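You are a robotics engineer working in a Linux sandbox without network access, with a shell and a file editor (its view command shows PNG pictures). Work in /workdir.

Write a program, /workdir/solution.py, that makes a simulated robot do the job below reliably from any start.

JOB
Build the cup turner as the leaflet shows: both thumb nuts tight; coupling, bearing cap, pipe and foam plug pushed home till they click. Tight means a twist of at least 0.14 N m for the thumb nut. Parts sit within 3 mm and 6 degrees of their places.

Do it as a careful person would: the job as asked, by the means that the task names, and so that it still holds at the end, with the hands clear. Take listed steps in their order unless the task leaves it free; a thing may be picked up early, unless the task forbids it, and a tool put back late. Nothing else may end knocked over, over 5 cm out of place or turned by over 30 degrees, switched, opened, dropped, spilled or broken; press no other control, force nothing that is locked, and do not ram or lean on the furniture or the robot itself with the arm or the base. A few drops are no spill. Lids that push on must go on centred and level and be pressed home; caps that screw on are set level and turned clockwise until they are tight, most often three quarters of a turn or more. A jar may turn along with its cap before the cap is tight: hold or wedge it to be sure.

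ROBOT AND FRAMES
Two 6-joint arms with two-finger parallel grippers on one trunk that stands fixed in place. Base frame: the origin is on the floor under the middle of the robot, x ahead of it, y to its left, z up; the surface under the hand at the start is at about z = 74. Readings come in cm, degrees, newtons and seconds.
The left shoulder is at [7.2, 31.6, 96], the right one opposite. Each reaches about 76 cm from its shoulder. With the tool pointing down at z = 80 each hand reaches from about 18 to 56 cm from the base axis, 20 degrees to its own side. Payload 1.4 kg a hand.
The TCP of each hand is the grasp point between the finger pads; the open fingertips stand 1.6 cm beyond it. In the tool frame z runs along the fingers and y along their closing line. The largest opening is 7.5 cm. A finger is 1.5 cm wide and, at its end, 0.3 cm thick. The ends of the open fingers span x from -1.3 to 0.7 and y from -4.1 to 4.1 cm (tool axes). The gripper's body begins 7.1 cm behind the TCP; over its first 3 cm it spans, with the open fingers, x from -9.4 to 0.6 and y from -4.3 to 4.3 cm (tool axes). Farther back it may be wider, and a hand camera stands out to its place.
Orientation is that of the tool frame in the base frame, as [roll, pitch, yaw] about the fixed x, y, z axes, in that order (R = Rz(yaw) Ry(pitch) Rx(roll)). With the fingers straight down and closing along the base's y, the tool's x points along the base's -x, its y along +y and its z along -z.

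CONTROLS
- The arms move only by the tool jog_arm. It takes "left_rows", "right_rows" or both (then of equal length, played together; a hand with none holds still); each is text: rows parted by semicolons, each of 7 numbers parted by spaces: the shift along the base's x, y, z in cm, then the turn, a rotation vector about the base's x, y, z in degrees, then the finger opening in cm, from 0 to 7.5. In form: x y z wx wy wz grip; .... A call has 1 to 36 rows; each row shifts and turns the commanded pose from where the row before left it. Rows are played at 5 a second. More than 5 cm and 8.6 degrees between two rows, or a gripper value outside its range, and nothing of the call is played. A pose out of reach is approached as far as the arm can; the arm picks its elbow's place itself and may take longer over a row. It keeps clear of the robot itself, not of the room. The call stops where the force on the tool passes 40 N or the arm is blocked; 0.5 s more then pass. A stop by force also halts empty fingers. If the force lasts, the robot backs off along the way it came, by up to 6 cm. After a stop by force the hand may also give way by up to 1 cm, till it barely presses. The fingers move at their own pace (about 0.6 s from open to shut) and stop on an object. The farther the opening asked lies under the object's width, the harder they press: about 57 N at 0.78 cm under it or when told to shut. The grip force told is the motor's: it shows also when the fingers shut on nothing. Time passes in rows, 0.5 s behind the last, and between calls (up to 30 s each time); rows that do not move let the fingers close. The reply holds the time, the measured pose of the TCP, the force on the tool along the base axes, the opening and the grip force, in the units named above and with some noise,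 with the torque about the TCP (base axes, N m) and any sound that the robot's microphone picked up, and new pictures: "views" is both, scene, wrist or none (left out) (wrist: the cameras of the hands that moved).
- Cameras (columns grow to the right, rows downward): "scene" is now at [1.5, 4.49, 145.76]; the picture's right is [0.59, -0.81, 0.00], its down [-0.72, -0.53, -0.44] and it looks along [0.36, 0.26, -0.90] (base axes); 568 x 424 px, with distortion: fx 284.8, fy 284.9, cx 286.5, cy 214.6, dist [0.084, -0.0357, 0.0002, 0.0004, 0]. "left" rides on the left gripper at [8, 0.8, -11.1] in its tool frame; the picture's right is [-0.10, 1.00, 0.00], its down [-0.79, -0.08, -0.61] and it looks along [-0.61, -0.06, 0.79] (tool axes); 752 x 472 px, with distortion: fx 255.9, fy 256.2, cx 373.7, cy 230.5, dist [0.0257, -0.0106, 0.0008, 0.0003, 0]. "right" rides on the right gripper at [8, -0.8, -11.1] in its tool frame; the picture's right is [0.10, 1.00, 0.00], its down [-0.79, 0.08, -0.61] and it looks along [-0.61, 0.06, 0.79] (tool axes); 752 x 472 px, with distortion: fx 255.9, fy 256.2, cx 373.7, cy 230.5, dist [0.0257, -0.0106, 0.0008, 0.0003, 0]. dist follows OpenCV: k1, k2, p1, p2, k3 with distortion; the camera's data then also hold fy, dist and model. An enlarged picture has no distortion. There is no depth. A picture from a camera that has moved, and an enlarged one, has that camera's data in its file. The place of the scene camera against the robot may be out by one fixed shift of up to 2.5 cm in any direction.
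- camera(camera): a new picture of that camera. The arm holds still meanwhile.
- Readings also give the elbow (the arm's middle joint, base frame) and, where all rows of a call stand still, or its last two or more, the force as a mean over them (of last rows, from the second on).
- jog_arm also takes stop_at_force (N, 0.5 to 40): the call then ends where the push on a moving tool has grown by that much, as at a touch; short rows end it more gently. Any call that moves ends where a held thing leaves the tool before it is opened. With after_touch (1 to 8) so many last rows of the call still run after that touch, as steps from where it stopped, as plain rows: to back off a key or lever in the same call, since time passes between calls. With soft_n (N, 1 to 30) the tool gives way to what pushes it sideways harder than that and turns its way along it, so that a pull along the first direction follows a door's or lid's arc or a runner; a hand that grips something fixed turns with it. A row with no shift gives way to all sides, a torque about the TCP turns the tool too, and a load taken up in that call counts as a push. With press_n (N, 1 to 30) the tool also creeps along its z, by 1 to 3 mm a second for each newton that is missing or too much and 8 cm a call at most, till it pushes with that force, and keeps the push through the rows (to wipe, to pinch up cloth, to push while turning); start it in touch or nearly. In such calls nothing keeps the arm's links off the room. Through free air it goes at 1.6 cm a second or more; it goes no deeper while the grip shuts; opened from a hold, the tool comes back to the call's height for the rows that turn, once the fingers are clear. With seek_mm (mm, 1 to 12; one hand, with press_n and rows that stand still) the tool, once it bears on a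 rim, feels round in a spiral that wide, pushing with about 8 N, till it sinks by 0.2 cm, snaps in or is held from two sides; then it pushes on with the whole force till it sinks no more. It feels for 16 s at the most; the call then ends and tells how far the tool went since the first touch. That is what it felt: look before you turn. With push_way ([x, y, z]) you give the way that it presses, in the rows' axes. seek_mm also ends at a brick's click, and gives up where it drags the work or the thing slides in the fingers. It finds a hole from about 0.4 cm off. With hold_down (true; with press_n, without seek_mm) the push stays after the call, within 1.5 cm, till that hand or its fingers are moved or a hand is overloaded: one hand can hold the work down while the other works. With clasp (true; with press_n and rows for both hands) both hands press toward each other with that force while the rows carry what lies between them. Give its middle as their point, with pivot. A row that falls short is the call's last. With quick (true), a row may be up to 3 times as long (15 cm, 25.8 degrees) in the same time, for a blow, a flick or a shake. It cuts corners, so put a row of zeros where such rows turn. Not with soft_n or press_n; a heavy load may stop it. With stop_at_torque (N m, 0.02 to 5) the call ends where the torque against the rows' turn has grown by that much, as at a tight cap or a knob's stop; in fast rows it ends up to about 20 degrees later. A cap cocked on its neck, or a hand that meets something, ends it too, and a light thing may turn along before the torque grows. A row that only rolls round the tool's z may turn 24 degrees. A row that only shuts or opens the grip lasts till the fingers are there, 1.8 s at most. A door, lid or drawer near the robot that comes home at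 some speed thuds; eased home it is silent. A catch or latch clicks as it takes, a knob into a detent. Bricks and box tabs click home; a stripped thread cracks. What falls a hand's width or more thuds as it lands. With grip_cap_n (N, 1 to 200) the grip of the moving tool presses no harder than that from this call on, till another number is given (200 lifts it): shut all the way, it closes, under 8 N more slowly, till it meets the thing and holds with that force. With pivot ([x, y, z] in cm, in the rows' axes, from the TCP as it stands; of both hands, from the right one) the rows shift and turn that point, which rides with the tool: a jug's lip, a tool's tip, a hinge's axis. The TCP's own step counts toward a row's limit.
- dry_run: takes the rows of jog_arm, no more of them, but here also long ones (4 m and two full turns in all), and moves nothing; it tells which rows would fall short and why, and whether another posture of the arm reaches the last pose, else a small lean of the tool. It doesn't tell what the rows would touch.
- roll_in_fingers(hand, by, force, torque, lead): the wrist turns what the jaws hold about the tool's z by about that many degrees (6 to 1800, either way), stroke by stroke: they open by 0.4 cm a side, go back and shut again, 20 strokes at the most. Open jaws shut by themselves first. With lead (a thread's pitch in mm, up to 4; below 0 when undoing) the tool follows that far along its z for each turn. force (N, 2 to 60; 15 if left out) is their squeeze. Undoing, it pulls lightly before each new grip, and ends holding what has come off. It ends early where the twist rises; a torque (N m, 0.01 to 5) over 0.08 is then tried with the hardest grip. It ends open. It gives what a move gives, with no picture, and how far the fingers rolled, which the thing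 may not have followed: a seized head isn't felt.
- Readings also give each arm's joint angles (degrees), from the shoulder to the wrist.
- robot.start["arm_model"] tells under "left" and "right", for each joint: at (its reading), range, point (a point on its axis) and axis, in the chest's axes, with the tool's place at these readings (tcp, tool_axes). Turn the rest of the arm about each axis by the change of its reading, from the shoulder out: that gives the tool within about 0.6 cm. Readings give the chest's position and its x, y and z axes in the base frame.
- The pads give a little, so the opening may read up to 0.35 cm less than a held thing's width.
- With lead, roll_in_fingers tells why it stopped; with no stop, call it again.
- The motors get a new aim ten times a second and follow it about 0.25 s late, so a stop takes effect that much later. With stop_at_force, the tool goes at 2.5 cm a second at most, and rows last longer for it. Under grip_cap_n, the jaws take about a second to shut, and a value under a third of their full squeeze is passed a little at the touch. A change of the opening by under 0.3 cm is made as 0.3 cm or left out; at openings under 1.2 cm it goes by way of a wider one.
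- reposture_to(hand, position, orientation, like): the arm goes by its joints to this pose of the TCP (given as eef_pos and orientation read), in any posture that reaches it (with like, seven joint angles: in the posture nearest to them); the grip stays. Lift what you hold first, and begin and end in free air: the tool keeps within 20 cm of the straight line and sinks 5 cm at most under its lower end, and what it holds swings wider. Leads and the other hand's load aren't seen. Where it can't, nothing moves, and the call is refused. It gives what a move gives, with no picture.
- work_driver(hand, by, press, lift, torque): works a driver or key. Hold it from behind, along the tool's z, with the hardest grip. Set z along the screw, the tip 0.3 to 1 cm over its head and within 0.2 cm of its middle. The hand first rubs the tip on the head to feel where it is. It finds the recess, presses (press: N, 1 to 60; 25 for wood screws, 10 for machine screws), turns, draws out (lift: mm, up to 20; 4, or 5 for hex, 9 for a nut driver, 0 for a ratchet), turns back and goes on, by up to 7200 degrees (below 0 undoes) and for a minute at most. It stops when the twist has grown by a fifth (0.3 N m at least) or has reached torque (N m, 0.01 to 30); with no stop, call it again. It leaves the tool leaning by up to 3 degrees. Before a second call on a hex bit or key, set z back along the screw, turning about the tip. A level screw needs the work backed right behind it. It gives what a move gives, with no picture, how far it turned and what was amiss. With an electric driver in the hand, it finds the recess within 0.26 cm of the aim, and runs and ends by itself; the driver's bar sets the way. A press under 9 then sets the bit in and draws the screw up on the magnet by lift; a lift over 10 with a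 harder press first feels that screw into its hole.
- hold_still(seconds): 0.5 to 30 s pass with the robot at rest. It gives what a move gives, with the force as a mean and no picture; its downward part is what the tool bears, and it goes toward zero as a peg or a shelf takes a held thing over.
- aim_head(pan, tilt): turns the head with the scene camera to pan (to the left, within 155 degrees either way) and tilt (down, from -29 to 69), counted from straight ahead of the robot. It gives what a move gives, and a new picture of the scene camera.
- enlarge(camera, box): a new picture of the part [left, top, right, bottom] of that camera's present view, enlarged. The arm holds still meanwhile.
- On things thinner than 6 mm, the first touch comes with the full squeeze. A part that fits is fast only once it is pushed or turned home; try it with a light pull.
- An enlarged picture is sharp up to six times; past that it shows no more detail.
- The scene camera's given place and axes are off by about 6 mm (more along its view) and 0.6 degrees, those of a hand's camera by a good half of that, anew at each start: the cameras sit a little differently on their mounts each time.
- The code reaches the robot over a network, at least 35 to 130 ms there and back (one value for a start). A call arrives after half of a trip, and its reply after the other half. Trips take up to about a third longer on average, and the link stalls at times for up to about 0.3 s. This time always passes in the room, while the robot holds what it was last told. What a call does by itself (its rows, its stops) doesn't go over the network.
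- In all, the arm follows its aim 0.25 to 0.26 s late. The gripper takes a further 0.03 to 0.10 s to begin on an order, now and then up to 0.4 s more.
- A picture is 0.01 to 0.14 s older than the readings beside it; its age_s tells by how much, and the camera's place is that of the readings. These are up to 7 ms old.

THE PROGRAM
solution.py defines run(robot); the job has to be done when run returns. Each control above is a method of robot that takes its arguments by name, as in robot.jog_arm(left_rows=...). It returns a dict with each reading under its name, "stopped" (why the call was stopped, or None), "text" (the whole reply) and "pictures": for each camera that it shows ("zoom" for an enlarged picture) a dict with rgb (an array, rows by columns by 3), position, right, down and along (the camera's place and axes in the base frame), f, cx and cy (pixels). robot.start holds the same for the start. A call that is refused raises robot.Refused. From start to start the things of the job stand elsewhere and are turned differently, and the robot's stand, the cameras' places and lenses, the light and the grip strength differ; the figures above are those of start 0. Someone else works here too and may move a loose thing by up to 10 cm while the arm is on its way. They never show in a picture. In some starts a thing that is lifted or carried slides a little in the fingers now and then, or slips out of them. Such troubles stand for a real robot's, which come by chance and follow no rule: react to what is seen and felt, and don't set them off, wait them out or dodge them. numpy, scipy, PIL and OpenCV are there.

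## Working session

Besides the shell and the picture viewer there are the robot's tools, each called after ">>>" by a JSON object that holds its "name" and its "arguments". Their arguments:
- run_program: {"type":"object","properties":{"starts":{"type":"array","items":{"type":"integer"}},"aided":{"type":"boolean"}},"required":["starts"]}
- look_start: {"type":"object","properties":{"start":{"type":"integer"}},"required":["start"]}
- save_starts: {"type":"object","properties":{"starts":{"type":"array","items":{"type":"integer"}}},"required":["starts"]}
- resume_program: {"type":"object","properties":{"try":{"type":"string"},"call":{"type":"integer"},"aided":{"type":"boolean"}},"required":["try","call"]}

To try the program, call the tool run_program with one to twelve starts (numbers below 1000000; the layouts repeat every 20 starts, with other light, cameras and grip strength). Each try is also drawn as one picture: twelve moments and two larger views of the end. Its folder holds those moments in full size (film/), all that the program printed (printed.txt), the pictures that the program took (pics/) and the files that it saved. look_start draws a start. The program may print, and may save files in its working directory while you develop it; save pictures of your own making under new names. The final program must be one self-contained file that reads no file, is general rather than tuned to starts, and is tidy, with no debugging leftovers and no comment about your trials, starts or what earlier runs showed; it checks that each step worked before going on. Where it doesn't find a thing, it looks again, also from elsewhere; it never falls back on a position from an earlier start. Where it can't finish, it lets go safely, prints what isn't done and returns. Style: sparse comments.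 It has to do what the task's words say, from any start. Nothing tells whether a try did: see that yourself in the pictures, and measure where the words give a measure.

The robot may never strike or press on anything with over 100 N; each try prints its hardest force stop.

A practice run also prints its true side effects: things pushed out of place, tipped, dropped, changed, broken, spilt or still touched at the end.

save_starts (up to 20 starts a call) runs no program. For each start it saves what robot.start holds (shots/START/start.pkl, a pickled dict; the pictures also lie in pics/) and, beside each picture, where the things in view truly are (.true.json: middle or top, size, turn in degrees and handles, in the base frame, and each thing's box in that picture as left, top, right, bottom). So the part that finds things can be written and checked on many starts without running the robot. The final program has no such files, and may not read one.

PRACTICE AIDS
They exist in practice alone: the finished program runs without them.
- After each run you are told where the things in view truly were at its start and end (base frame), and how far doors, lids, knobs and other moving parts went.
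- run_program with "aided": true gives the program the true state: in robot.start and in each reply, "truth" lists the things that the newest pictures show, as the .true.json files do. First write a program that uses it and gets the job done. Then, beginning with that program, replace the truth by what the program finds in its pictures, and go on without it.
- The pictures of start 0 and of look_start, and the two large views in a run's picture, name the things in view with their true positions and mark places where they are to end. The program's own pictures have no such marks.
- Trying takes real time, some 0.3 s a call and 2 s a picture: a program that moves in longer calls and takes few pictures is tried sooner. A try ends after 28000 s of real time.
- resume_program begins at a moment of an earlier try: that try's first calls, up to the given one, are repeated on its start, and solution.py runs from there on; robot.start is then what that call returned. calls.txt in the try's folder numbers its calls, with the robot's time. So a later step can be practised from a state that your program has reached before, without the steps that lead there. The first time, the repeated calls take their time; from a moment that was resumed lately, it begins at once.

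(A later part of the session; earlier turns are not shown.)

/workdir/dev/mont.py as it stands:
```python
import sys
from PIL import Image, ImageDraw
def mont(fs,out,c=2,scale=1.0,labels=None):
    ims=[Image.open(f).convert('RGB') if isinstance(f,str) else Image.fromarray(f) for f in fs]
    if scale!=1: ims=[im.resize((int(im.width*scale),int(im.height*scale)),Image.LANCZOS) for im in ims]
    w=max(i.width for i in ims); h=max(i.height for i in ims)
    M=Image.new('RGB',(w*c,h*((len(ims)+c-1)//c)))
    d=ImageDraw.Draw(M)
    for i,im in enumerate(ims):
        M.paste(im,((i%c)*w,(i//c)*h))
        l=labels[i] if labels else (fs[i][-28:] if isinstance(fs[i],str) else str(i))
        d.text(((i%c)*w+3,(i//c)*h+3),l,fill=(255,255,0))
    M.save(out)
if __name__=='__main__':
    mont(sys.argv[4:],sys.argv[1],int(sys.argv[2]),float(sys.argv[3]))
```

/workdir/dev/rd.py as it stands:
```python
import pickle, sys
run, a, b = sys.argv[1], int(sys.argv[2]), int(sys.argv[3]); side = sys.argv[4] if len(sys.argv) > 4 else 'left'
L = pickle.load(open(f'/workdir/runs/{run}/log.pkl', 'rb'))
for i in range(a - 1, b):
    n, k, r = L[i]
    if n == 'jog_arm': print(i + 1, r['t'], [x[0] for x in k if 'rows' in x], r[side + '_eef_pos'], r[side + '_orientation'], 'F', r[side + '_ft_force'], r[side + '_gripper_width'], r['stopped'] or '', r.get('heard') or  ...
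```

```bash
cd /workdir && cat dev/sec.sh; dev/sec.sh 061_start89 55 85 170; echo ......; dev/sec.sh 061_start89 500 590 170
```

```text
#!/bin/bash
# usage: sec.sh run from to [width] ; log lines between two call numbers, without picture lines unless P=1
awk -v A=$2 -v B=$3 -v W=${4:-170} -v P=${P:-0} '/^\[[0-9]+ /{ n=substr($1,2)+0; if (n>=A && n<=B && $0 !~ /CHECKPOINT (inspect|holes)|refit|solution.py|\] stroke|\] back|\] tighten/ && (P || $0 !~ / pic[0-9]+ /)) print substr($0,1,W) }' /workdir/runs/$1/log.txt | sed 's/; the commanded pose is now the measured one//; s/  */ /g'
[57 136s] gripped first nut 2.20 2.06 [ 0.04 -0.15 -0.07 -0.31 -0.13 -0.09]
[58 138s] lifted [-0.3 -0.1 -0.4] [-0.09 0.21 0.85 0.42 0.04 0.21]
[59 140s] ways first nut outlet (1 0) ((15.54 left True))
[61 154s] again False (B2)
[61 154s] hold [-0.08 -0.01 0. -0. -0.41 0.03] 0.00
[72 182s] gripped first nut 2.20 0.00 [-0.3 -0.1 1.01 0.49 -0.35 -1.35]
[72 182s] TROUBLE the fingers missed the first nut
[74 186s] ways first nut outlet (1 0) ()
[74 186s] ways first nut outlet (1 0) ((38.48 left True))
[79 225s] hold [ 0.07 0. 0.08 -0.01 -1.47 0. ] -0.02
......
[506 1208s] spanned left 1.26 6.86 [ 0.11 0.06 0.01 -0.04 -0.17 -0.03] [-0.3 -0.6 0.3]
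[508 1215s] jog_arm heard: snap
[509 1216s] squeezed 24 6.31 [ 1.3 -0.1 -1.9] snap
[511 1219s] CHECKPOINT bush
[511 1219s] ways bush target (32 50) ((2.40 left False))
[515 1230s] again False (B2 bush)
[517 1239s] TROUBLE the left hand meets something
[519 1242s] ways bush target (32 50) ((2.44 left False))
[523 1248s] TROUBLE the bush is not where it was
[528 1272s] outlook 0 right (bush)
[530 1272s] bush holder [ 36.39 -12.99] ((-63.38 0.37) (-64.63 0.36))
[531 1272s] bush [ 37.75 -11.75] ((32.48 0.70) (-33.75 0.42) (-37.28 0.46))
[532 1272s] bush [59.25 8. ] ((-40.45 0.44) (-40.64 0.41) (-43.79 0.43))
[533 1272s] bush [36.25 -6.75] ((-44.60 0.41))
[534 1272s] bush [ 15.25 -21.75] ((-20.13 0.41) (-31.50 0.42) (-67.72 0.37))
[536 1284s] outlook 1 scene (bush)
[538 1284s] bush holder [ 36.39 -12.99] ((-14.41 0.48) (-16.66 0.47))
[539 1284s] bush [36. -5.5] ((-13.34 0.50) (-13.46 0.47) (-19.12 0.46))
[540 1284s] bush [ 35.25 -12.5 ] ((-8.00 0.53) (-10.96 0.52) (-12.81 0.50))
[541 1284s] bush [ 38.75 -10.5 ] ((48.06 0.88))
[544 1293s] inspect bush [ 0.34 0.59 -0.73] ((39.78 0.71 B2 88 5))
[549 1313s] inspect bush [ 0.13 -0.73 -0.67] ((166.87 0.89 B2 88 5))
[549 1313s] ways bush target (20 28) ((12.98 right True))
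[561 1353s] gripped bush 3.60 3.45 [-0.12 0.12 -0.29 0.19 0.11 0.15]
[562 1355s] lifted [-0.1 1.2 -0.8] [-0.14 0.01 0.66 0.13 0.27 -0.14]
[563 1356s] ways bush target (0 1) ((9.13 right True))
[566 1366s] weigh scene [-0.07 0. -0.04 -1.36 -0.28 0.51] (0.41 0.68)
[566 1366s] weigh scene [-0.07 0. -0.04 -1.22 -0.27 0.41] (0.43 0.68)
[566 1366s] weigh scene [-0.07 0. -0.04 -1.26 -0.31 0.39] (0.42 0.67)
[566 1366s] weigh scene [-0.08 0.01 -0.03 -1.25 -0.31 0.35] (0.40 0.67)
[566 1366s] weigh scene [-0.09 0.01 -0.02 -1.09 -0.36 0.35] (0.41 0.67)
[566 1366s] weigh scene [-2.14 -0.01 0.46 -1.26 -2.12 0.3 ] (0.25 0.56)
[566 1366s] hold [-0.07 0. -0.04 -1.22 -0.27 0.41] 0.00
[577 1402s] gripped bush 1.82 0.15 [-0.76 -0.3 1.22 0.8 0.62 0.57]
[577 1402s] TROUBLE the fingers missed the bush
[579 1405s] ways bush target (0 1) ((8.25 right True))
[583 1421s] again False (base)
[584 1421s] weigh scene [ 0.15 0.01 -0.14 0.35 0.36 -0.04] (0.38 0.49)
[584 1421s] weigh scene [ 0.15 0.01 -0.13 0.35 0.35 -0.09] (0.39 0.49)
[584 1421s] weigh scene [ 0.05 0.03 -0.05 0.36 0.24 -0.22] (0.38 0.49)
[584 1421s] weigh scene [-0.06 0.05 0.06 0.42 0.19 -0.28] (0.38 0.50)
[584 1421s] weigh scene [-0.16 0.06 0.15 0.57 0.07 -0.25] (0.34 0.49)
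[584 1421s] weigh scene [-0.28 0.08 0.27 0.58 -0.04 -0.36] (0.22 0.48)
[584 1421s] hold [-0.06 0.05 0.06 0.42 0.19 -0.28] 0.00
```

```bash
cd /workdir && cat src/j_hand.py
```

```text
# ---------------------------------------------------------------- taking and placing

# gates: how far short of its seat a part's tip meets something. proud: how far short it stays under a light push.
# within, astray: how near to that it has to come, along and across its way. force: the most that a push fit is given.
# spare: room for shut fingers.
Seat = namedtuple('Seat', 'host at way gates tip scatter proud within astray force spare',
                  defaults=[0, 0.2, 1.0, 0, 0.05])
SEATS = {
    'motor upright': Seat('base', (-11.5, 0, 2.1), -Z, [1.5], (0, 0, -1.5), (0.1, 0.1, 0)),
    'pipe upright': Seat('base', (-0.5, 0, 2.1), -Z, [1.5], (0, 0, -1.5), (0.1, 0.1, 0)),
    'drip tray': Seat('base', (8.49, 0, 2.6), -Z, [0.4], (0, 0, -0.9), (0.12, 0.12, 0), 0, 0.13),
    'motor': Seat('motor upright', (0.02, 0, 7.5), -Z, [3.4], (0, 0, 0), (0.12, 0.05, 0)),
    'clamp bar': Seat('motor upright', (0, 0, 10.5), -Z, [2.15], (0, 0, -0.6), (0.1, 0.1, 0)),
    'first nut': Seat('motor upright', (0, 3.7, 11.75), -Z, [0.96], (0, 0, -0.65), (0.1, 0.1, 0), 0.62, 0.11, 0.2),
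    'second nut': Seat('motor upright', (0, -3.7, 11.75), -Z, [0.96], (0, 0, -0.65), (0.1, 0.1, 0), 0.62, 0.11, 0.2),
    'coupling': Seat('motor', (3.35, 0, 0), -X, [1.25], (-1.8, 0, 0), (0, 0.15, 0.15), 0.93, 0.2, 0.8, 10),
    'bush': Seat('pipe upright', (0, 0, 7.5), -Z, [2.35], (0, 0, 0), (0.1, 0.02, 0)),
    'bearing cap': Seat('pipe upright', (0, 0, 9.7), -Z, [1.0], (0, 0, 0), (0.1, 0.12, 0), 0.13, 0.3, 1.1, 23, 0.3),
    'pipe': Seat('coupling', (10, 0, 0), -X, [8.55, 1.8], (-10, 0, 0), (0, 0.2, 0.2), 0.9, 0.45, 0.8, 20),
    'foam plug': Seat('pipe', (8.8, 0, 0), -X, [3.4], (-2.2, 0, 0), (0, 0.2, 0.2), 0.5, 1.0, 0.8, 16),
}
LEAN = 4.2  # degrees by which the motor upright gives way in its slot
MARGINS = 1.1, 0.5  # between an open finger and the part
Way = namedtuple('Way', 'cost arm pick meeting place opening', defaults=[None] * 5)


class Planner(Finder):
    def __init__(self, robot):
        super().__init__(robot)
        self.whim = 0
        for shape in {thing.shape for thing in self.things.values()}:
            own, kept = Solids(shape.blocks), []
            for grip in shape.grips:
                hand = self.left.hand_balls(grip.width + 0.8)
                hand[hand[:, 2] < -3, 3] += 0.1
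                if own.clearance(moved(grip.T, hand)) > 0.15:
                    kept.append(grip)
            shape.grips = kept

    def seat(self, thing):
        """The pose that a part is to have, and the direction in which it goes there."""
        seat = SEATS[thing.name]
        host = self.things[seat.host].T
        if thing.name == 'pipe':
            host = pose(host[:3, 3], between(host[:3, 0], self.things['bush'].T[:3, 3] - host[:3, 3]) @ host[:3, :3])
        return host @ pose(seat.at), host[:3, :3] @ seat.way

    def way_out(self, thing):
        """The shift that frees a part from where it is."""
        return -self.seat(thing)[1] * (SEATS[thing.name].gates[0] + 2) if thing.fitted else 4 * Z

    def picks(self, arm, thing, shift=(0, 0, 0)):
        """The grips with which an arm holds a part, or can pick it up where it is or that far off."""
        if isinstance(thing.parent, Arm):
            return [Grip(inv(thing.local), arm.width)] * (thing is arm.held)
        twins, room = thing.twins, self.room(arm, (thing, self.other(arm)))
        station = Station(arm, thing.shape.grips, shifted(thing.T, shift) @ twins, self.way_out(thing), room, MARGINS,
                          spare=SEATS[thing.name].spare if thing.fitted else 0.05)
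        return [grip._replace(T=twins[t] @ grip.T, cost=grip.cost + self.whim * self.belief.random.random())
                for t, grip in station.offers()]

    @contextlib.contextmanager
    def foreseen(self, thing):
        """Pictures the parts that come before this one as fitted."""
        parts = [self.things[name] for name in itertools.takewhile(thing.name.__ne__, SEATS)]
        saved = [(part.parent, part.local, part.known) for part in parts]
        for part in parts:
            part.parent, part.local, part.known = self.things[SEATS[part.name].host], pose(SEATS[part.name].at), True
        try:
            yield
        finally:
            for part, state in zip(parts, saved):
                part.parent, part.local, part.known = state

    def handy(self, thing, shift=(0, 0, 0)):
        """Whether a part, where it is or that far off, can be picked up when its turn comes."""
        with self.foreseen(thing):
            return any(len(self.picks(arm, thing, shift)) > 1 for arm in self.arms)

    def target(self, arm, thing, grips):
        (T, way), seat, room = self.seat(thing), SEATS[thing.name], self.room(arm, (thing, self.other(arm)))
        push = 16 * way if seat.force else None
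        return Station(arm, grips, T @ thing.twins, -way * (seat.gates[0] + 2), room, (0.45,), push, seat.spare)

    def free_spots(self, thing):
        """Points on the table or a board with room for the thing."""
        size, found = thing.shape.mesh.radius + 1.5, []
        places = [b for board in self.boards() if board.kit for name, at in board.kit[0].items()
                  for b in carried(self.things[name].shape.blocks, board.T @ board.kit[1] @ pose(at))]
        for support in [self.table] + self.boards():
            spots = np.insert(PLAN[::8, ::8].reshape(-1, 2), 2, self.top_of(support) + 0.5, 1)
            free = Solids(self.clutter((thing, support)) + places).distances(spots).min(0) > size + 1
            if support is self.table:
                free &= spots[:, 0] > self.front() + size + 2
            else:
                free &= (np.abs(apply(inv(support.T), spots)) < support.shape.mesh.corners.max(0) - size)[:, :2].all(1)
            found += list(spots[free & (spots[:, 0] > 24)] - 0.5 * Z)
        return found

    def shelf(self, thing, fitters, anyhow=False):
        """An outlet of places where a part may be put down, each with the cost of going on from there."""
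        def remoteness(spot):
            return sum(max(norm((spot - a.shoulder)[:2]) - 44, 0) for a in self.arms) + abs(spot[0] - 36) / 4

        def outlet(arm, _, grips):
            station = Station(arm, grips, (places[:, None] @ thing.twins).reshape(-1, 4, 4), 4 * Z, rooms[arm], (0.45,))
            station.rough += np.repeat(onward, len(thing.twins))
            return station

        shape, spots = thing.shape, []
        for spot in sorted(self.free_spots(thing), key=remoteness):
            if len(spots) < 6 and all(norm(spot - other) > 5 for other in spots):
                spots.append(spot)
        yaws = about(2, np.arange(0, 180 if len(thing.twins) <= 4 else 1, 30))
        lies = [shifted(T, height * Z) for T in shape.stands for height in (0.4, 1.1)] if anyhow else shape.stands[:1]
        places = np.reshape([shifted(yaw @ T, spot) for T in lies for spot in spots for yaw in yaws], (-1, 4, 4))
        rooms = {arm: self.room(arm, (thing, self.other(arm))) for arm in self.arms}
        onward = np.full(len(places), 25.0)
        with self.foreseen(thing):
            for arm in fitters:
                target = self.target(arm, thing, shape.grips)
                wanted = [grip for _, grip in target.offers()]
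                stations = [Station(arm, wanted, T @ thing.twins, 4 * Z, target.room, MARGINS) for T in places]
                onward = np.minimum(onward, [station.cheapest()[2].cost for station in stations])
        return outlet

    def way(self, thing, picks, outlet, arms):
        """The cheapest way to bring a part to an outlet with one of the arms, straight or from hand to hand."""
        ways = []
        for arm in arms:
            station = outlet(arm, thing, picks[arm])
            g, t, grip = station.cheapest()
            if g is not None:
                ways.append(Way(grip.cost, arm, picks[arm][g], None, station.places[t], grip.opening))
        if all(way.cost > 18 for way in ways):
            rooms = {arm: self.room(arm, (thing, self.other(arm))) for arm in self.arms}
            for taker, giver in zip(arms, map(self.other, arms)):
                takes = [grip for _, grip in outlet(taker, thing, thing.shape.grips).offers()] if picks[giver] else []
                spare = 0.15 + 0.15 * (self.whim % 3)
                found = meeting(thing.twins, giver, picks[giver], taker, takes, rooms, self.table.T[2, 3], spare)
                if found.T is not None:
                    ways.append(Way(found.cost + 3, giver, found.given, found))
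        say('ways', thing.name, outlet.__name__, [len(p) for p in picks.values()], [(w.cost, w.arm.side, bool(w.meeting)) for w in ways])
        return min(ways, key=lambda way: way.cost, default=None)

    def sweep(self, thing, way, length):
        """The arm, its first pose and its opening for pushing a part that far along the table, if there is room."""
        own, floor = Solids(carried(thing.shape.blocks, thing.T)), self.top_of(thing.parent) + 0.35
        fork = min(0.5 * np.ptp(thing.corners() @ np.cross(Z, way)), 4)
        rooms = {arm: self.room(arm, (thing, self.other(arm))) for arm in self.arms}
        shifts = np.array([k * (length + 0.7) * way + h * Z for k in np.linspace(0, 1, 5) for h in (0, 4)])
        for opening, side, lean, flip, arm in itertools.product((fork, 0), (0, -12, 12), (0, -15, 15, -30, 30, -45, 45),
                                                                HALF_TURN, self.arms):
            R = rot(heading(way) * Z) @ rot(side * X) @ rot((180 + lean) * Y)
            hand, T = arm.hand_balls(opening), pose(thing.middle(), R) @ flip @ pose(-TIP * Z)
            T[2, 3] += floor - moved(T, hand[hand[:, 2] > 0])[:, 2].min()
            while own.clearance(moved(T, hand)) < 0.6:
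                T = shifted(T, -0.2 * way)
            poses = shifted(np.tile(T, (len(shifts), 1, 1)), shifts)
            if arm.ease(poses).min() > 4 and all(self.clearance(arm, rooms[arm], q, hand) > 0.25
                                                 for q in arm.readings_for(poses)):
                return arm, T, opening

    def sweeps(self, thing):
        """Pushes that keep a part on what it lies on; first those that are sure to bring it within grip."""
        support, axis = thing.parent, thing.T[:3, 2]
        clutter, body = Solids(self.clutter((thing, support))), moved(thing.T, thing.shape.balls)
        ways = about(2, heading(support.T[:3, 0]) + 15 * self.belief.random.permutation(24))[:, :3, 0]
        least, rolls = min(clutter.clearance(body) - 0.15, 0.3), 'nut' in thing.name and abs(axis[2]) < 0.3
        for (sure, length), way in itertools.product(((1, 4), (1, 7), (1, 10), (0, 3)), ways):
            goal = thing.middle() + length * way
            if (self.under(thing, goal, 1.5 * (support is not self.table)) == [support]
                    and goal[0] > min(self.front() + 2, thing.middle()[0]) and (not rolls or abs(way @ axis) > 0.8)
                    and all(clutter.clearance(moved(pose(k * way), body)) > least for k in range(1, length + 1))
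                    and (not sure or self.handy(thing, length * way))):
                found = self.sweep(thing, way, length)
                if found:
                    yield *found, length * way


class Handler(Planner):
    def leave(self, arm):
        """Backs out of a tight place."""
        shift, arm.exit = arm.exit, None
        if shift is not None:
            self.slide(arm, shifted(arm.T, shift), 0.8)

    def take(self, arm, thing, grip):
        """Closes the fingers on a thing."""
        self.travel(arm, thing.T @ grip.T @ BACK_OFF, grip.opening)
        least = 0.3 - 0.06 * self.whim  # a part may hardly show in the hand's shadow
        self.expect(thing, self.picture(arm.side), least=least)
        arm.exit = -4.5 * arm.T[:3, 2]
        self.slide(arm, thing.T @ grip.T @ pose((0, 0, -1.5)))
        point = (thing.T @ grip.T)[:3, 3]
        self.expect(thing, self.picture(arm.side, np.clip(thing.corners(), point - 6, point + 6), 2.0), 0.1, least)
        self.slide(arm, thing.T @ grip.T @ pose((0, 0, -0.3)), 0.5)
        if thing.name == 'base':
            self.settle(arm, thing.T @ grip.T @ pose((0, 0, -0.6)), 0.13)
            self.feed(arm, thing.T @ grip.T, -3 * Z)
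        else:
            self.settle(arm, thing.T @ grip.T, 0.13)
        soft = thing.name == 'foam plug'
        self.fingers(arm, (grip.width - 1.2) * soft, grip_cap_n=7 if soft else 200)
        if soft:
            self.jog({arm: [arm.aim] * 5})
        say('gripped', thing.name, grip.width, arm.opening, gap(thing.T @ grip.T, arm.T))
        if not grip.width - 0.7 - soft < arm.opening < grip.width + 0.3:
            thing.doubtful = not (thing.fitted or isinstance(thing.parent, Arm))
            raise Trouble(f'the fingers missed the {thing.name}')
        self.attach(thing, arm, (1, 0, 1, 0, 1, 0), (0.04, 0.04, 0.04, 0.7, 0.7, 0.7))
        pads = thing.local @ grip.T
        thing.local = pose(pads[:3, 3] * (1, 0, 1), between(pads[:3, 1], Y) @ pads[:3, :3]) @ inv(grip.T)
        arm.held, arm.width, arm.hold, arm.exit, thing.fitted = thing, grip.width, arm.opening, None, False
        if soft:
            squash = np.diag([1, arm.opening / grip.width, 1])
            thing.item = Item(thing.shape.mesh, thing, pose(R=grip.T[:3, :3] @ squash @ grip.T[:3, :3].T))

    def let_go(self, arm, opening):
        with contextlib.suppress(Trouble):
            self.shake(arm, arm.q[None], 3)
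        self.fingers(arm, opening, grip_cap_n=200)
        thing, arm.held, arm.exit = arm.held, None, -4.5 * arm.T[:3, 2]
        thing.item = Item(thing.shape.mesh, thing)

    def weigh_hold(self, arm, own, before):
        """Settles with a second camera whether a part whose edges fit poorly has slid, or is the other way round."""
        thing, camera = arm.held, 'scene'
        if not self.in_view(camera, thing.middle(), thing.shape.mesh.radius, 0.4):
            self.witness(arm, thing.middle())
            camera = self.other(arm).side
        pics = [own, self.picture(camera, thing.corners(), 3)] if self.in_view(camera, thing.middle(), 2) else [own]
        down, start, found = unit(-arm.T[2, :3] * (1, 0, 1)), self.belief.state(), []
        slides = np.arange(0, min(1.2 * thing.shape.mesh.radius, 3.1), 0.6)
        for local in [thing.local, *(shifted(before, slide * down) for slide in slides), *before @ thing.shape.flips]:
            self.belief.restore(start)
            thing.local = local
            self.belief.loosen(thing, thing.play())
            scores = [self.match(pic).get(thing, (0.3, 0))[0] for pic in pics]
            doubt = 0.03 * norm(gap(before, thing.local)[:3]) + 0.06 * (norm(gap(before, local)[3:]) > 90)
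            found.append((np.mean(scores) - doubt, self.belief.state()))
            say('      weigh', camera, gap(before, thing.local), scores)
        self.belief.restore(max(found, key=lambda entry: entry[0])[1])

    def check_hold(self, arm, *others):
        """Looks how the part sits in the fingers, and tells whether it has stayed as it was."""
        thing, before = arm.held, arm.held.local
        if arm.opening < arm.hold - 0.6:
            raise Trouble(f'the {thing.name} has slipped out')
        pic = self.picture(arm.side)
        if self.refit(thing, pic)[0] < 0.47 or norm(gap(before, thing.local)[:3]) > 0.5:
            self.weigh_hold(arm, pic, before)
        for other in others:
            self.expect(other, pic, 0.05)
        slip = gap(before, thing.local)
        say('hold', slip, arm.opening - arm.hold)
        return norm(slip[:3]) < 0.5 and norm(slip[3:]) < 8

    def feed(self, arm, T, force):
        """Creeps to the pose T, and pushes there with that force."""
        path = arm.line(T, max(0.2, norm(gap(arm.T, T)[:3]) / 16))
        lead = arm.give(path[-1], arm.T[:3, 3], force)
        self.shake(arm, np.concatenate([path, path[-1] + np.outer((0.35, 0.7, 1), lead)]), 4)

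    def comes_along(self, arm, host):
        """Whether the part that bore the held one has been lifted with it."""
        pic, start, scores = self.picture(arm.side), self.belief.state(), []
        for rise in (0, -self.short(arm.held) * self.seat(arm.held)[1]):
            host.local = inv(host.parent.T) @ shifted(host.T, rise)
            scores.append(self.match(pic).get(host, (0, 0))[0])
            self.belief.restore(start)
        say('comes along', scores)
        return scores[1] > scores[0] + 0.1

    def pick_up(self, arm, thing, grip):
        self.park(self.other(arm))
        shift = self.way_out(thing)
        host, lay, fitted = thing.parent, thing.T, thing.fitted
        self.take(arm, thing, grip)
        start = arm.T
        self.shake(arm, arm.line(shifted(start, 1.2 * unit(shift)), 0.6), 3)
        say('lifted', arm.force, gap(start, arm.T))
        stuck = arm.force @ unit(shift) < -5.5 and not self.whim % 2
        if stuck or fitted and shift[2] > 1 and self.comes_along(arm, host):
            self.slide(arm, start, 0.6)
            self.let_go(arm, grip.opening)
            self.deposit(thing, host, lay, spread(0.2, 2), arm)
            thing.fitted = fitted
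            raise Trouble(f'the {thing.name} does not come free')
        self.slide(arm, shifted(start, shift), 0.7)

    def hand_over(self, giver, thing, found):
        taker = self.other(giver)
        self.park(taker)
        self.travel(giver, found.T @ found.given.T)
        if self.check_hold(giver):
            self.take(taker, thing, found.taken)
            giver.held, giver.exit = None, -4.5 * giver.T[:3, 2]
            self.fingers(giver, giver.width + 0.8, grip_cap_n=200)
            self.leave(giver)
            self.park(giver)

    def put_down(self, arm, thing, T, opening):
        support = self.under(thing, T[:3, 3], 0)[0]
        local = inv(support.T) @ T

        def above(height):
            return shifted(support.T @ local, height * Z) @ inv(thing.local)

        self.travel(arm, above(4))
        self.check_hold(arm)
        arm.exit = 4 * Z
        self.slide(arm, above(0.8), 0.7)
        self.feed(arm, above(-0.25), -2 * Z)
        self.let_go(arm, opening)
        fall = apply(support.T @ local, thing.shape.mesh.corners)[:, 2].min() - self.top_of(support)
        self.deposit(thing, support, shifted(support.T @ local, -fall * Z), (0.3, 0.3, 0.04, 0.5, 0.5, 3), arm)
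        thing.doubtful = fall > 0.3
        self.leave(arm)
        self.expect(thing, self.picture(arm.side))

    def nudge(self, thing, arm, T, opening, shift):
        """Pushes a part that no grip gets at to a place where one does."""
        say('nudge', thing.name, arm.side, shift, T[:3, 2], opening)
        local = inv(thing.T) @ T
        self.park(self.other(arm))
        self.travel(arm, shifted(T, 4 * Z), opening)
        self.expect(thing, self.picture(arm.side))
        arm.exit = 4 * Z
        self.slide(arm, shifted(thing.T @ local, 0.8 * Z), 0.7)
        self.settle(arm, thing.T @ local, 0.15)
        self.slide(arm, shifted(thing.T @ local, shift + 0.7 * unit(shift)), 0.5)
        self.slide(arm, shifted(arm.T, -unit(shift)), 0.5)
        self.deposit(thing, thing.parent, shifted(thing.T, shift), (0.8, 0.8, 0.1, 1, 1, 10), arm)
        thing.doubtful = True
        self.leave(arm)

    def find_at_seat(self, thing):
        """Looks whether a part that was lost close to its seat has stayed there."""
        (T, way), seat, last = self.seat(thing), SEATS[thing.name], thing.T
        if norm((last - T)[:3, 3]) < seat.gates[0] + 4 and T[2, 3] > self.table.T[2, 3] + 5:
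            camera, _ = self.look_at(thing, 24, 50, point=T[:3, 3] + 3 * Z)
            self.register(self.picture(camera))
            pic = self.picture(camera, apply(T, thing.shape.mesh.corners), 2)
            for short in (seat.proud, seat.gates[-1]):
                self.put(thing, self.things[seat.host], shifted(T, -short * way), spread(0.15, 2))
                score, count = self.refit(thing, pic)
                if score > 0.5 and count > 40 and norm((thing.T - T)[:3, 3]) < short + 0.5:
                    thing.fitted = True
                    return
            self.put(thing, self.table, last, spread(0, 0))
            thing.known = False

    def locate(self, thing):
        if not self.confirm(thing) and thing.parent and thing.name in SEATS:
            with contextlib.suppress(Trouble):
                self.find_at_seat(thing)
        if not thing.known:
            self.search([thing], thing.middle() if thing.parent else None)
        if not thing.known:
            raise Trouble(f'the {thing.name} is not found')

    def advance(self, thing, picks, fitters, way=None):
        """Takes the next step of a way; without one, the part is laid down or pushed for a new grip."""
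        way = way or any(picks.values()) and self.way(thing, picks, self.shelf(thing, fitters), self.arms)
        sweep = not (way or thing.fitted or isinstance(thing.parent, Arm)) and next(self.sweeps(thing), None)
        if any(picks.values()) and not way and not sweep:
            way = self.way(thing, picks, self.shelf(thing, [], True), self.arms)
        if sweep:
            self.nudge(thing, *sweep)
        elif not way:
            raise Trouble(f'no grip is found for the {thing.name}')
        elif way.arm.held is not thing:
            self.pick_up(way.arm, thing, way.pick)
        elif way.meeting:
            self.hand_over(way.arm, thing, way.meeting)
        else:
            self.put_down(way.arm, thing, way.place, way.opening)

    def make_way(self, thing):
        """Moves a loose part aside if the work would shut it in."""
        for _ in range(8):
            if not isinstance(thing.parent, Arm) and thing.known and self.handy(thing):
                return
            if thing.known and not thing.doubtful:
                self.advance(thing, {arm: self.picks(arm, thing) for arm in self.arms}, self.arms)
            self.locate(thing)

    def fetch(self, thing, fitters):
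        """Brings a part to just before its seat; tells the arm that holds it, and its place and opening there."""
        for _ in range(10):
            self.locate(thing)
            picks = {arm: self.picks(arm, thing) for arm in self.arms}
            way = self.way(thing, picks, self.target, fitters)
            if way and way.arm.held is thing and not way.meeting:
                twin = inv(self.seat(thing)[0]) @ way.place
                self.park(self.other(way.arm))
                self.travel(way.arm, self.offered(thing, twin, SEATS[thing.name].gates[0] + 2))
                if self.check_hold(way.arm, self.things['base']):
                    return way.arm, twin, way.opening
            else:
                self.advance(thing, picks, fitters, way)
        raise Trouble(f'no grip is found for the {thing.name}')

    def short(self, thing):
        """How far the part's tip is from its seat along the way in."""
        (T, way), tip = self.seat(thing), SEATS[thing.name].tip
        return (apply(T, tip) - apply(thing.T, tip)) @ way

    def lean(self, name):
        """How far the lean of its upright has taken a part toward the pipe's end."""
        seat = SEATS[name]
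        return (apply(self.things[seat.host].local, seat.at) - seat.at - SEATS[seat.host].at)[0]

    def offered(self, thing, twin, short, aside=(0, 0, 0)):
        """The tool's pose with the held part that far short of its seat."""
        T, way = self.seat(thing)
        return shifted(T @ pose(aside) @ twin, -way * short) @ inv(thing.local)

    def witness(self, arm, tip):
        """Has the other hand look at a point from across this hand's line of sight."""
        other, sight = self.other(arm), unit(tip - arm.camera.T[:3, 3])
        if other.exit is None and not (self.in_view(other.side, tip, 2) and norm(tip - other.camera.T[:3, 3]) < 36):
            ahead = self.seat(arm.held)[1] * np.clip(self.short(arm.held) + 1, 0, 11)
            later = [b for shift in (ahead / 2, ahead, -4 * Z) for b in carried(arm.blocks(), pose(shift))]
            with contextlib.suppress(Trouble):
                self.look_at(arm.held, 22, 60, np.cross(sight, Z), [sight], tip, later)
                self.register(self.picture(other.side))

    def watch_tip(self, arm, thing, all_eyes):
        tip = apply(thing.T, SEATS[thing.name].tip)
        own = self.in_view(arm.side, tip, 1)
        self.close_look(arm.side, tip, 3 if own else 30)
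        if all_eyes or thing.name == 'bearing cap':
            self.witness(arm, tip)
        if all_eyes or not own:
            for camera in (self.other(arm).side, 'scene'):
                if self.in_view(camera, tip, 2):
                    self.close_look(camera, tip, 5)

    def insert(self, arm, thing, twin):
        """Feeds the held part into its seat with a light push, trying a little to the side where it catches."""
        seat, way = SEATS[thing.name], self.seat(thing)[1]
        bite = 0.6 if seat.way[2] else 1.6

        def reaches(short, within, aside, force):
            self.feed(arm, self.offered(thing, twin, short - 0.15, aside), force * way)
            say('fed', self.short(thing), arm.force, inv(self.seat(thing)[0])[:3, :3] @ (thing.T - self.seat(thing)[0])[:3, 3])
            off = norm(np.cross(apply(thing.T, seat.tip) - apply(self.seat(thing)[0], seat.tip), way))
            return self.short(thing) < short + within and off < seat.astray + 0.02 * attempt or self.clicked()

        for gate, end in zip(seat.gates, [g + 0.6 for g in seat.gates[1:]] + [seat.proud]):
            within, force = (seat.within, 3) if gate == seat.gates[-1] else (0.9, 0.5)
            arm.exit = -way * (seat.gates[0] + 2 - gate)
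            for attempt in range(18):
                a = attempt * 2.4
                aside = np.array([np.cos(a), np.sin(a), np.cos(a)]) * seat.scatter * np.sqrt(attempt / 3)
                if attempt % 6 == 0:
                    self.slide(arm, self.offered(thing, twin, gate + 0.5), 0.6)
                    if attempt:
                        self.check_hold(arm)
                    self.watch_tip(arm, thing, attempt > 0)
                    self.settle(arm, self.offered(thing, twin, gate + 0.3, aside), 0.08, apply(thing.T, seat.tip))
                else:
                    self.shake(arm, arm.line(self.offered(thing, twin, gate + 0.3, aside), 0.4), 5)
                    self.settle(arm, self.offered(thing, twin, gate + 0.3, aside), 0.16, apply(thing.T, seat.tip))
                say('try', attempt, aside, self.short(thing))
                give = 7.5 * LEAN * RAD + self.lean('motor') if gate == seat.gates[-1] and not seat.way[2] else 0
                if gate - end > 1.5 * bite:
                    if not reaches(gate - 0.8 * bite, 0.24, aside, 0.5):
                        continue
                    aside = 0 * aside
                if reaches(end - give, within, aside, force):
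                    break
            else:
                raise Trouble(f'the {thing.name} does not go in')
        arm.exit = -way * (seat.gates[0] + 2 - self.short(thing))

    def release(self, arm, thing, opening, short=0.0):
        """Lets go of a part that is in its seat, or that far short of it, and looks whether it stays there."""
        self.let_go(arm, opening)
        T, way = self.seat(thing)
        self.put(thing, self.things[SEATS[thing.name].host], shifted(T, -short * way), spread(0.1, 1.5))
        thing.fitted = True
        self.leave(arm)
        self.expect(thing, self.picture(arm.side))
        miss = gap(shifted(self.seat(thing)[0], -short * way), thing.T)
        say(thing.name, 'sits', miss)
        if norm(miss[:3]) > 0.35 + short / 2 or thing.shape.apart(T, thing.T) > 9:
            raise Trouble(f'the {thing.name} does not sit right')
```

```bash
cd /workdir && python dev/rd.py 061_start89 62 73; echo; python dev/rd.py 061_start89 567 578;  echo; python dev/rd.py 061_start89 513 518
```

```text
62 164.1 ['r'] [38.49, 20.65, 88.01] [-168.0, -19.7, -93.9] F [0.6, 0.4, -0.8] 2.06  
63 165.2 ['r'] [38.5, 20.64, 88.02] [-168.0, -19.7, -94.0] F [0.6, 0.8, -1.5] 2.06  
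65 169.0 ['r'] [38.57, 20.91, 87.85] [-168.0, -18.8, -93.8] F [0.3, 1.6, -2.1] 2.06  
67 171.2 ['r'] [39.17, 22.13, 87.46] [-167.1, -15.5, -92.7] F [1.6, 4.5, -3.1] 2.06  
68 173.7 ['r'] [39.7, 23.39, 87.13] [-166.4, -12.6, -91.4] F [2.1, 7.2, -4.2] 2.06  
69 176.3 ['r'] [39.97, 23.65, 87.09] [-165.8, -11.8, -91.2] F [1.2, 7.6, -4.4] 2.06  
70 178.9 ['r'] [40.11, 23.73, 87.13] [-165.5, -11.6, -91.2] F [2.5, 6.8, -3.8] 2.06  
71 181.5 ['r'] [40.15, 23.77, 87.13] [-165.4, -11.5, -91.2] F [2.8, 7.5, -5.6] 2.04  
72 182.4 ['r'] [39.76, 22.88, 87.36] [-166.0, -13.8, -92.1] F [1.8, 5.3, -3.6] 2.06  

567 1382.0 ['l'] [39.61, -2.69, 93.53] [-162.3, 37.5, -159.3] F [-0.1, 1.9, 0.4] 3.09  
568 1383.3 ['l'] [33.89, -9.78, 90.83] [-160.6, 37.6, -164.7] F [-0.8, 2.5, 0.2] 3.09  
570 1386.7 ['l'] [35.78, -10.33, 89.08] [-160.9, 37.3, -165.0] F [-2.7, 2.2, 0.6] 3.09  
572 1390.3 ['l'] [36.71, -10.57, 88.45] [-159.8, 37.3, -165.1] F [-3.9, -1.2, 4.1] 3.09  
573 1392.9 ['l'] [37.39, -11.0, 87.37] [-156.6, 37.8, -164.0] F [-6.3, 2.3, 3.1] 3.09  
574 1395.4 ['l'] [37.51, -11.03, 87.27] [-156.8, 37.9, -164.1] F [-4.7, 1.8, 5.7] 3.09  
575 1398.0 ['l'] [37.63, -11.1, 87.06] [-156.6, 38.1, -163.8] F [-6.6, 2.9, 4.7] 3.09  
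576 1400.6 ['l'] [37.72, -11.12, 87.02] [-156.3, 38.2, -163.6] F [-6.2, 3.5, 4.1] 3.09  
577 1401.5 ['l'] [37.99, -11.41, 87.28] [-155.1, 38.9, -162.5] F [-6.7, 2.1, 4.0] 0.15  

514 1230.1 ['l'] [34.74, -15.34, 80.71] [-176.4, 28.3, 176.3] F [-1.1, 1.5, 1.4] 4.0  
516 1236.4 ['l'] [34.97, -15.2, 80.65] [-175.5, 28.5, 179.7] F [-0.9, -4.5, 6.9] 3.98  
517 1239.0 ['l'] [35.51, -13.76, 80.63] [-177.4, 27.7, -179.9] F [-3.4, 1.7, 5.3] 4.0  
```

```bash
cd /workdir && cat src/m_job.py; cat dev/rd.py
```

```text
# ---------------------------------------------------------------- the job

# The base is lifted by the rib between its middle slot and its recess.
RIB = [Grip(pose((1.52, 0, 1.74 + 0.3 * abs(np.sin(lean * RAD))), rot(lean * X) @ rot(90 * Z) @ rot(180 * Y)) @ flip
            @ pose(-TIP * Z), 2.76, abs(lean) / 6, 3.7) for lean in (0, -12, 12, -24, 24) for flip in HALF_TURN]
FOOT = balls([(x, y, 1) for x in np.linspace(-15, 15, 21) for y in np.linspace(-6, 6, 9)], 0)
WEIGHT = 4  # of the base, in N
MISHAPS = Trouble, ValueError, LookupError, cv2.error  # the others come from a fit or plan with nothing to go on


def awkward(T):
    """How badly poses of the base suit the arms: it is best across the robot, with the motor's end on the left."""
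    yaw = wrap(np.arctan2(T[..., 1, 0], T[..., 0, 0]) / RAD + 90)
    x, y = T[..., 0, 3], T[..., 1, 3]
    stretch = np.maximum(np.hypot(x - 6, y + 19) - 55.5, 0)
    return np.abs(yaw) / 8 + ((x - 36) / 6) ** 2 + ((y - 16) / 14) ** 2 + stretch ** 2


def flights(start, end, clutter):
    """Ways to carry the base over the clutter from one level pose to another, the lowest first."""
    step = gap(start, end)
    for height, yaw in itertools.product((1.5, 3, 5, 8), (step[5], step[5] - 360 * np.sign(step[5]))):
        shares = np.linspace(0, 1, int(abs(yaw) / 4.5 + norm(step[:3])) + 2)
        level = [nudged(start, np.r_[k * step[:3] + height * Z, 0, 0, k * yaw]) for k in shares]
        if all(clutter.clearance(moved(shifted(T, -1.5 * Z), FOOT)) > 0.7 for T in level):
            rises = np.arange(0.3, height, 0.3)
            yield np.array([shifted(start, h * Z) for h in rises] + level + [shifted(end, h * Z) for h in rises[::-1]])


class Builder(Pusher):
    def __init__(self, robot):
        super().__init__(robot)
        self.base, self.done = self.things['base'], []

    def strays(self):
        return [part for part in self.known() if part.name in SEATS and part.name not in HOLDERS]

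    def flight(self, arm, grip, T):
        """The poses by which an arm with that grip can carry the base to T, if it can."""
        room, hand = self.room(arm, (self.base, self.other(arm))), arm.hand_balls(grip.opening)
        for poses in flights(self.flat(self.base.T), T, Solids(self.clutter((self.base,)))):
            q = arm.readings_for(poses @ grip.T)
            if (arm.ease(poses @ grip.T).min() > 5 - 2 * bool(arm.held) and np.abs(np.diff(q, axis=0)).max() < 20
                    and all(self.clearance(arm, room, p, hand) > 0.8 - 0.3 * bool(arm.held) for p in q[::3])):
                return poses

    def flat(self, T):
        return pose((*T[:2, 3], self.table.T[2, 3]), rot(heading(T[:3, 0]) * Z))

    def base_move(self):
        """A better place for the base, with the arm and grip that can bring it there."""
        (low, high), now, clutter = self.span(), self.flat(self.base.T), Solids(self.clutter((self.base,)))
        limit = awkward(now) - 1 if clutter.clearance(moved(now, FOOT)) > 0.1 else np.inf
        if limit < 1.5:
            return None
        front, yaws = self.front(), about(2, np.r_[-120:-60:5, -60:240:15])
        spots = [(x, y, now[2, 3]) for x in np.arange(front + 7, 50, 1.5) for y in np.arange(low + 38, high - 38, 0.7)]
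        places = shifted(np.repeat(yaws[:, None], len(spots), 1), spots).reshape(-1, 4, 4)
        places = [T for T in places[awkward(places) < limit] if moved(T, FOOT)[:, 0].min() > front - 2]
        places = np.array([now] + places)
        gaps = np.array([clutter.clearance(moved(T, FOOT), 2.5) for T in places])
        costs = awkward(places) + np.where(gaps > 1, 2.5 - gaps, np.inf)
        for part in self.strays():
            costs += 3 * np.exp(-(norm((places @ pose((-11.5, 0, 0)) - part.T)[:, :3, 3], axis=1) / 10) ** 2)
        options = []
        for arm, grip in itertools.product(self.arms, RIB):
            ease = np.minimum(arm.ease(places @ grip.T), arm.ease(places @ grip.T @ BACK_OFF))
            extra = grip.cost + self.whim * self.belief.random.random()
            options += [(cost + extra, arm, grip, T) for cost, T, e in list(zip(costs, places, ease))[1:]
                        if cost < np.inf and min(e, ease[0]) > 5]
        options.sort(key=lambda option: option[0])
        return next((option[1:] for option in options if self.flight(*option[1:]) is not None), None)

    def drop_base(self, arm):
        """Lowers the base onto the table and lets go of it."""
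        with contextlib.suppress(Trouble):
            self.feed(arm, shifted(self.flat(self.base.T), -0.1 * Z) @ inv(self.base.local), 0 * Z)
        self.let_go(arm, RIB[0].opening)
        self.deposit(self.base, self.table, self.flat(self.base.T), (0.5, 0.5, 0.03, 0.2, 0.2, 3), arm)
        self.leave(arm)

    def place_base(self):
        """Turns and shifts the base, if need be, till both hands can work on it."""
        base = self.base
        for _ in range(5):
            self.locate(base)
            move = self.base_move()
            say('base', base.T[:2, 3], heading(base.T[:3, 0]), awkward(base.T), move and (move[0].side, move[1].cost, move[2][:2, 3], heading(move[2][:3, 0])))
            if not move:
                return
            arm, grip, T = move
            self.park(self.other(arm))
            self.take(arm, base, grip)
            poses = self.flight(arm, grip, T)
            if poses is not None:
                tools, borne = poses @ inv(base.local), np.clip(2 * (poses[:, 2, 3:] - T[2, 3]), 0, 1)
                q = arm.readings_for(tools)
                self.follow(arm, q + borne * arm.give(q, tools[:, :3, 3], WEIGHT * Z))
            self.drop_base(arm)
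            self.expect(base, self.picture(arm.side))

    def fit(self, thing):
        """Does one step of the leaflet, going on from wherever the part is."""
        seat, arm, nut = SEATS[thing.name], None, 'nut' in thing.name
        loose = seat.force and thing.name != 'pipe'
        self.locate(self.base)
        if not self.clicked():
            self.locate(thing)
        stays = thing.fitted and (nut or loose and self.whim % 3 < 2 and thing.T[2, 2] > 0)
        if not (self.clicked() or stays):
            arm, twin, opening = self.fetch(thing, [self.right] if thing.name == 'pipe' else self.arms)
            self.insert(arm, thing, twin)
            if nut:
                arm = self.start_nut(arm, thing, opening)
            elif thing.name in ('coupling', 'pipe'):
                self.press_held(arm, thing, opening)
            else:
                self.release(arm, thing, opening, seat.proud * (not self.clicked()))
        if nut:
            self.screw(arm, thing)
        elif seat.force and not self.clicked():
            self.press_loose(thing)
        if loose or not thing.known:
            self.put(thing, self.things[seat.host], self.seat(thing)[0], spread(0.1, 1.5))
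        thing.fitted = True

    def recover(self):
        """Frees the hands after a mishap."""
        self.call('hold_still', seconds=1)
        for arm in self.arms:
            thing = arm.held
            if thing and (arm.opening < arm.hold - 0.6 or self.clicked()):
                self.put(thing, self.table, thing.T, spread(0, 0))
                arm.held, thing.known, thing.item = None, False, Item(thing.shape.mesh, thing)
                arm.exit = None if arm.exit is None else -4.5 * arm.T[:3, 2]
            if not arm.held and arm.order < arm.opening - 0.3:
                self.fingers(arm, arm.opening + 1, grip_cap_n=200)
        for arm in sorted(self.arms, key=lambda a: a.held is not None):
            with contextlib.suppress(Trouble):
                self.drop_base(arm) if arm.held is self.base else self.leave(arm)

    def attempt(self, step, *arguments):
        for self.whim in range(6):
            try:
                return step(*arguments)
            except MISHAPS as trouble:
                say('TROUBLE', trouble if isinstance(trouble, Trouble) else 'CRASH ' + traceback.format_exc())
                reason = trouble
                self.recover()
        raise reason

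    def prepare(self):
        self.attempt(self.survey)
        checkpoint(self, 'surveyed')
        self.attempt(self.place_base)
        for part in self.strays():
            if norm((part.T - self.base.T)[:2, 3]) < 26:
                try:
                    self.attempt(self.make_way, part)
                except MISHAPS:
                    self.retire()

    def build(self):
        for name in list(SEATS)[len(self.done):]:
            checkpoint(self, name)
            self.sounds = ''
            self.attempt(self.fit, self.things[name])
            self.done.append(name)
        checkpoint(self, 'built')
        self.attempt(self.straighten)

    def lay_down(self, arm):
        """Puts a held part on a free spot, or else lowers it where it is."""
        thing = arm.held
        station = self.shelf(thing, [])(arm, thing, self.picks(arm, thing))
        _, place, grip = station.cheapest()
        with contextlib.suppress(Trouble):
            if place is not None:
                self.put_down(arm, thing, station.places[place], grip.opening)
        if arm.held:
            room, rows, depth = self.room(arm), moved(arm.T, self.load(arm, arm.opening)), 0
            while depth < 30 and room.clearance(moved(pose(-depth * Z), rows)) > 0.4:
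                depth += 0.3
            with contextlib.suppress(Trouble):
                self.slide(arm, shifted(arm.T, -depth * Z))
            self.let_go(arm, arm.width + 1)
            thing.known = False

    def retire(self):
        """Empties the hands and takes them away from the work."""
        for arm in self.arms:
            with contextlib.suppress(*MISHAPS):
                if arm.held:
                    self.lay_down(arm)
                self.leave(arm)
        for arm in self.arms:
            with contextlib.suppress(Trouble):
                self.park(arm)


def run(robot):
    builder = Builder(robot)
    try:
        builder.prepare()
        builder.build()
    except MISHAPS as trouble:
        left = list(SEATS)[len(builder.done):] or ['straightening the uprights']
        print(f'Stopped, as {trouble}. Not done:', ', '.join(left))
    finally:
        builder.retire()
import pickle, sys
run, a, b = sys.argv[1], int(sys.argv[2]), int(sys.argv[3]); side = sys.argv[4] if len(sys.argv) > 4 else 'left'
L = pickle.load(open(f'/workdir/runs/{run}/log.pkl', 'rb'))
for i in range(a - 1, b):
    n, k, r = L[i]
    if n == 'jog_arm': print(i + 1, r['t'], [x[0] for x in k if 'rows' in x], r[side + '_eef_pos'], r[side + '_orientation'], 'F', r[side + '_ft_force'], r[side + '_gripper_width'], r['stopped'] or '', r.get('heard') or '')
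```

```bash
cd /workdir && P=1 dev/sec.sh 061_start89 59 73 220; python dev/rd.py 061_start89 60 73 right; ls runs/061_start89 | head -5; ls runs/061_start89 | wc -l; cat src/i_plan.py | sed -n 60,120p
```

```text
[59 140s] ways first nut outlet (1 0) ((15.54 left True))
[61 154s] again False (B2)
[61 154s] pic11 left x1.0 2.2s base:0.69/197(0.48) B1:0.81/32(0.44) B2:0.73/82(0.66) n1:0.72/41(0.08) L:0.68/112 leaflet:0.83/102(0.45)
[61 154s] hold [-0.08 -0.01 0. -0. -0.41 0.03] 0.00
[64 165s] pic12 right x1.0 8.6s R:0.71/125 leaflet:0.88/116(2.18) B1:0.77/55(2.44) PU:0.60/29(2.66) MU:0.61/21(2.96) motor:0.55/39(2.33) cap:0.63/18(3.03) n1:0.59/27(1.47) base:0.67/342(1.53) B2:0.51/302(1.13) pipe:0.6
[66 169s] pic13 right x5.1 1.8s R:0.52/210 leaflet:0.91/91(0.05) n1:0.56/140(0.05)
[72 182s] gripped first nut 2.20 0.00 [-0.3 -0.1 1.01 0.49 -0.35 -1.35]
[72 182s] TROUBLE the fingers missed the first nut
60 154.1 ['l'] [6.52, -50.14, 103.37] [-179.7, 23.5, 92.1] F [-0.2, 0.1, 0.1] 7.5  
62 164.1 ['r'] [41.7, 11.6, 92.04] [119.1, 22.5, 159.1] F [0.0, -0.3, 1.7] 3.5  
63 165.2 ['r'] [36.49, 15.78, 89.15] [118.5, 20.2, 165.2] F [-0.4, -0.1, 2.2] 3.5  
65 169.0 ['r'] [37.97, 18.12, 87.27] [120.4, 18.7, 167.2] F [-3.2, -3.7, 1.5] 3.5  
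67 171.2 ['r'] [38.65, 19.35, 86.88] [121.2, 18.1, 168.5] F [-3.0, -7.0, 4.0] 3.5  
68 173.7 ['r'] [39.37, 20.69, 86.46] [118.2, 17.8, 169.0] F [-4.0, -7.3, 3.1] 3.5  
69 176.3 ['r'] [39.63, 20.98, 86.39] [117.4, 18.4, 168.4] F [-4.2, -7.7, 2.7] 3.5  
70 178.9 ['r'] [39.78, 21.06, 86.37] [117.1, 18.8, 168.1] F [-4.4, -8.6, 3.6] 3.5  
71 181.5 ['r'] [39.82, 21.07, 86.34] [116.9, 19.0, 167.9] F [-2.8, -8.0, 3.7] 3.5  
72 182.4 ['r'] [39.95, 21.58, 86.86] [115.6, 19.8, 166.7] F [-3.7, -7.2, 3.5] 0.0  
calls.txt
ck_118.pkl
ck_121.pkl
ck_137.pkl
ck_140.pkl
208
        for g in np.argsort(bounds):
            if bounds[g] >= found[2].cost:
                break
            found = min(found, (g, *self.serve(g)), key=lambda entry: entry[2].cost)
        return found


Meeting = namedtuple('Meeting', 'cost given taken T')
SPINS = np.array([pose(R=R) for R in Rotation.random(3000, random_state=0).as_matrix()])
VENUES = np.array(list(itertools.product((32, 39, 46), (-10, 0, 10, 20), (13, 18, 24))))


def hand_gap(giver, given, taker, taken):
    """The least distance between two hands while one takes a thing over from the other."""
    held, hand, least = giver.outline(given.width + 0.8), taker.hand_balls(taken.opening), np.inf
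    for back, away in ((0, 0), (1.5, 0), (4.5, 0), (0, 1.5), (0, 4.5)):
        least = min(least, held.clearance(moved(pose(away * Z) @ inv(given.T) @ taken.T @ pose(-back * Z), hand), 1))
        if least < 0.15:
            break
    return least


def venue(hands, level):
    """The cost and pose of a thing at which two hands, each given as arm, grip and room, can hold it together."""
    cost = sum((angle(SPINS[:, :3, :3] @ grip.T[:3, 2], (0.3, 0.65 * arm.sign, -0.7)) / 45) ** 2
               for arm, grip, _ in hands)
    spins = np.argsort(cost)[:200]
    poses = shifted(np.repeat(SPINS[spins, None], len(VENUES), 1), VENUES + level * Z).reshape(-1, 4, 4)
    cost = (cost[spins, None] + VENUES[:, 2] / 6 + np.abs(VENUES[:, 0] - 40) / 10).ravel()
    for arm, grip, _ in hands:
        ease = np.minimum(arm.ease(poses @ grip.T), arm.ease(poses @ grip.T @ BACK_OFF))
        cost += np.where(ease > 6, 14 / np.maximum(ease, 1), np.inf)
    for k in np.argsort(cost)[:min(np.isfinite(cost).sum(), 60)]:
        gaps = []
        for (arm, grip, room), (other, opposite, _) in (hands, hands[::-1]):
            T, links = poses[k] @ grip.T @ pose(-2 * Z), Solids(other.link_blocks(other.inverse(poses[k] @ opposite.T)))
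            rows = np.concatenate([moved(T, arm.hand_balls(grip.width + 1)), arm.link_balls(arm.inverse(T))])
            gaps += [room.clearance(rows), links.clearance(rows), TRUNK.clearance(moved(T, arm.body_balls))]
        if min(gaps) > 2.5:
            return cost[k], poses[k]
    return np.inf, None


def meeting(twins, giver, picks, taker, takes, rooms, level, spare):
    """The cheapest way to pass a thing from a hand with one of the picks to a hand with one of the takes."""
    takes = [grip._replace(T=twin @ grip.T, opening=min(grip.width + 1.3, WIDEST)) for grip in takes for twin in twins]
    best, tried = Meeting(np.inf, None, None, None), 0
    if not picks or not takes:
        return best
    spreads = angle(np.array([grip.T[:3, 2] for grip in picks])[:, None], np.array([grip.T[:3, 2] for grip in takes]))
    costs = np.add.outer([grip.cost for grip in picks], [grip.cost for grip in takes]) + ((spreads - 105) / 60) ** 2
    costs[spreads < 55] = np.inf
    for i, j in zip(*np.unravel_index(np.argsort(costs, axis=None)[:6000], costs.shape)):
        if costs[i, j] + 5 >= best.cost or tried > 40:
            break
        least = hand_gap(giver, picks[i], taker, takes[j])
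        if least >= spare and costs[i, j] + 0.6 / least + 4.4 < best.cost:
            tried += 1
            cost, T = venue([(giver, picks[i], rooms[giver]), (taker, takes[j], rooms[taker])], level)
            best = min(best, Meeting(costs[i, j] + 0.6 / least + cost, picks[i], takes[j], T), key=lambda m: m.cost)
    return best
```

```bash
cd /workdir && ls runs/061_start89 | grep -v ck_ | head -30; python dev/mont.py /tmp/m.png 2 1 runs/061_start89/v012.jpg runs/061_start89/v013.jpg
```

```text
calls.txt
film
film.png
log.pkl
log.txt
pics
printed.txt
solution.py
spy01.pkl
spy02.pkl
spy03.pkl
spy04.pkl
spy05.pkl
spy06.pkl
spy07.pkl
spy08.pkl
spy09.pkl
spy10.pkl
spy11.pkl
spy12.pkl
start.pkl
v001.jpg
v002.jpg
v003.jpg
v004.jpg
v005.jpg
v006.jpg
v007.jpg
v008.jpg
v009.jpg
```

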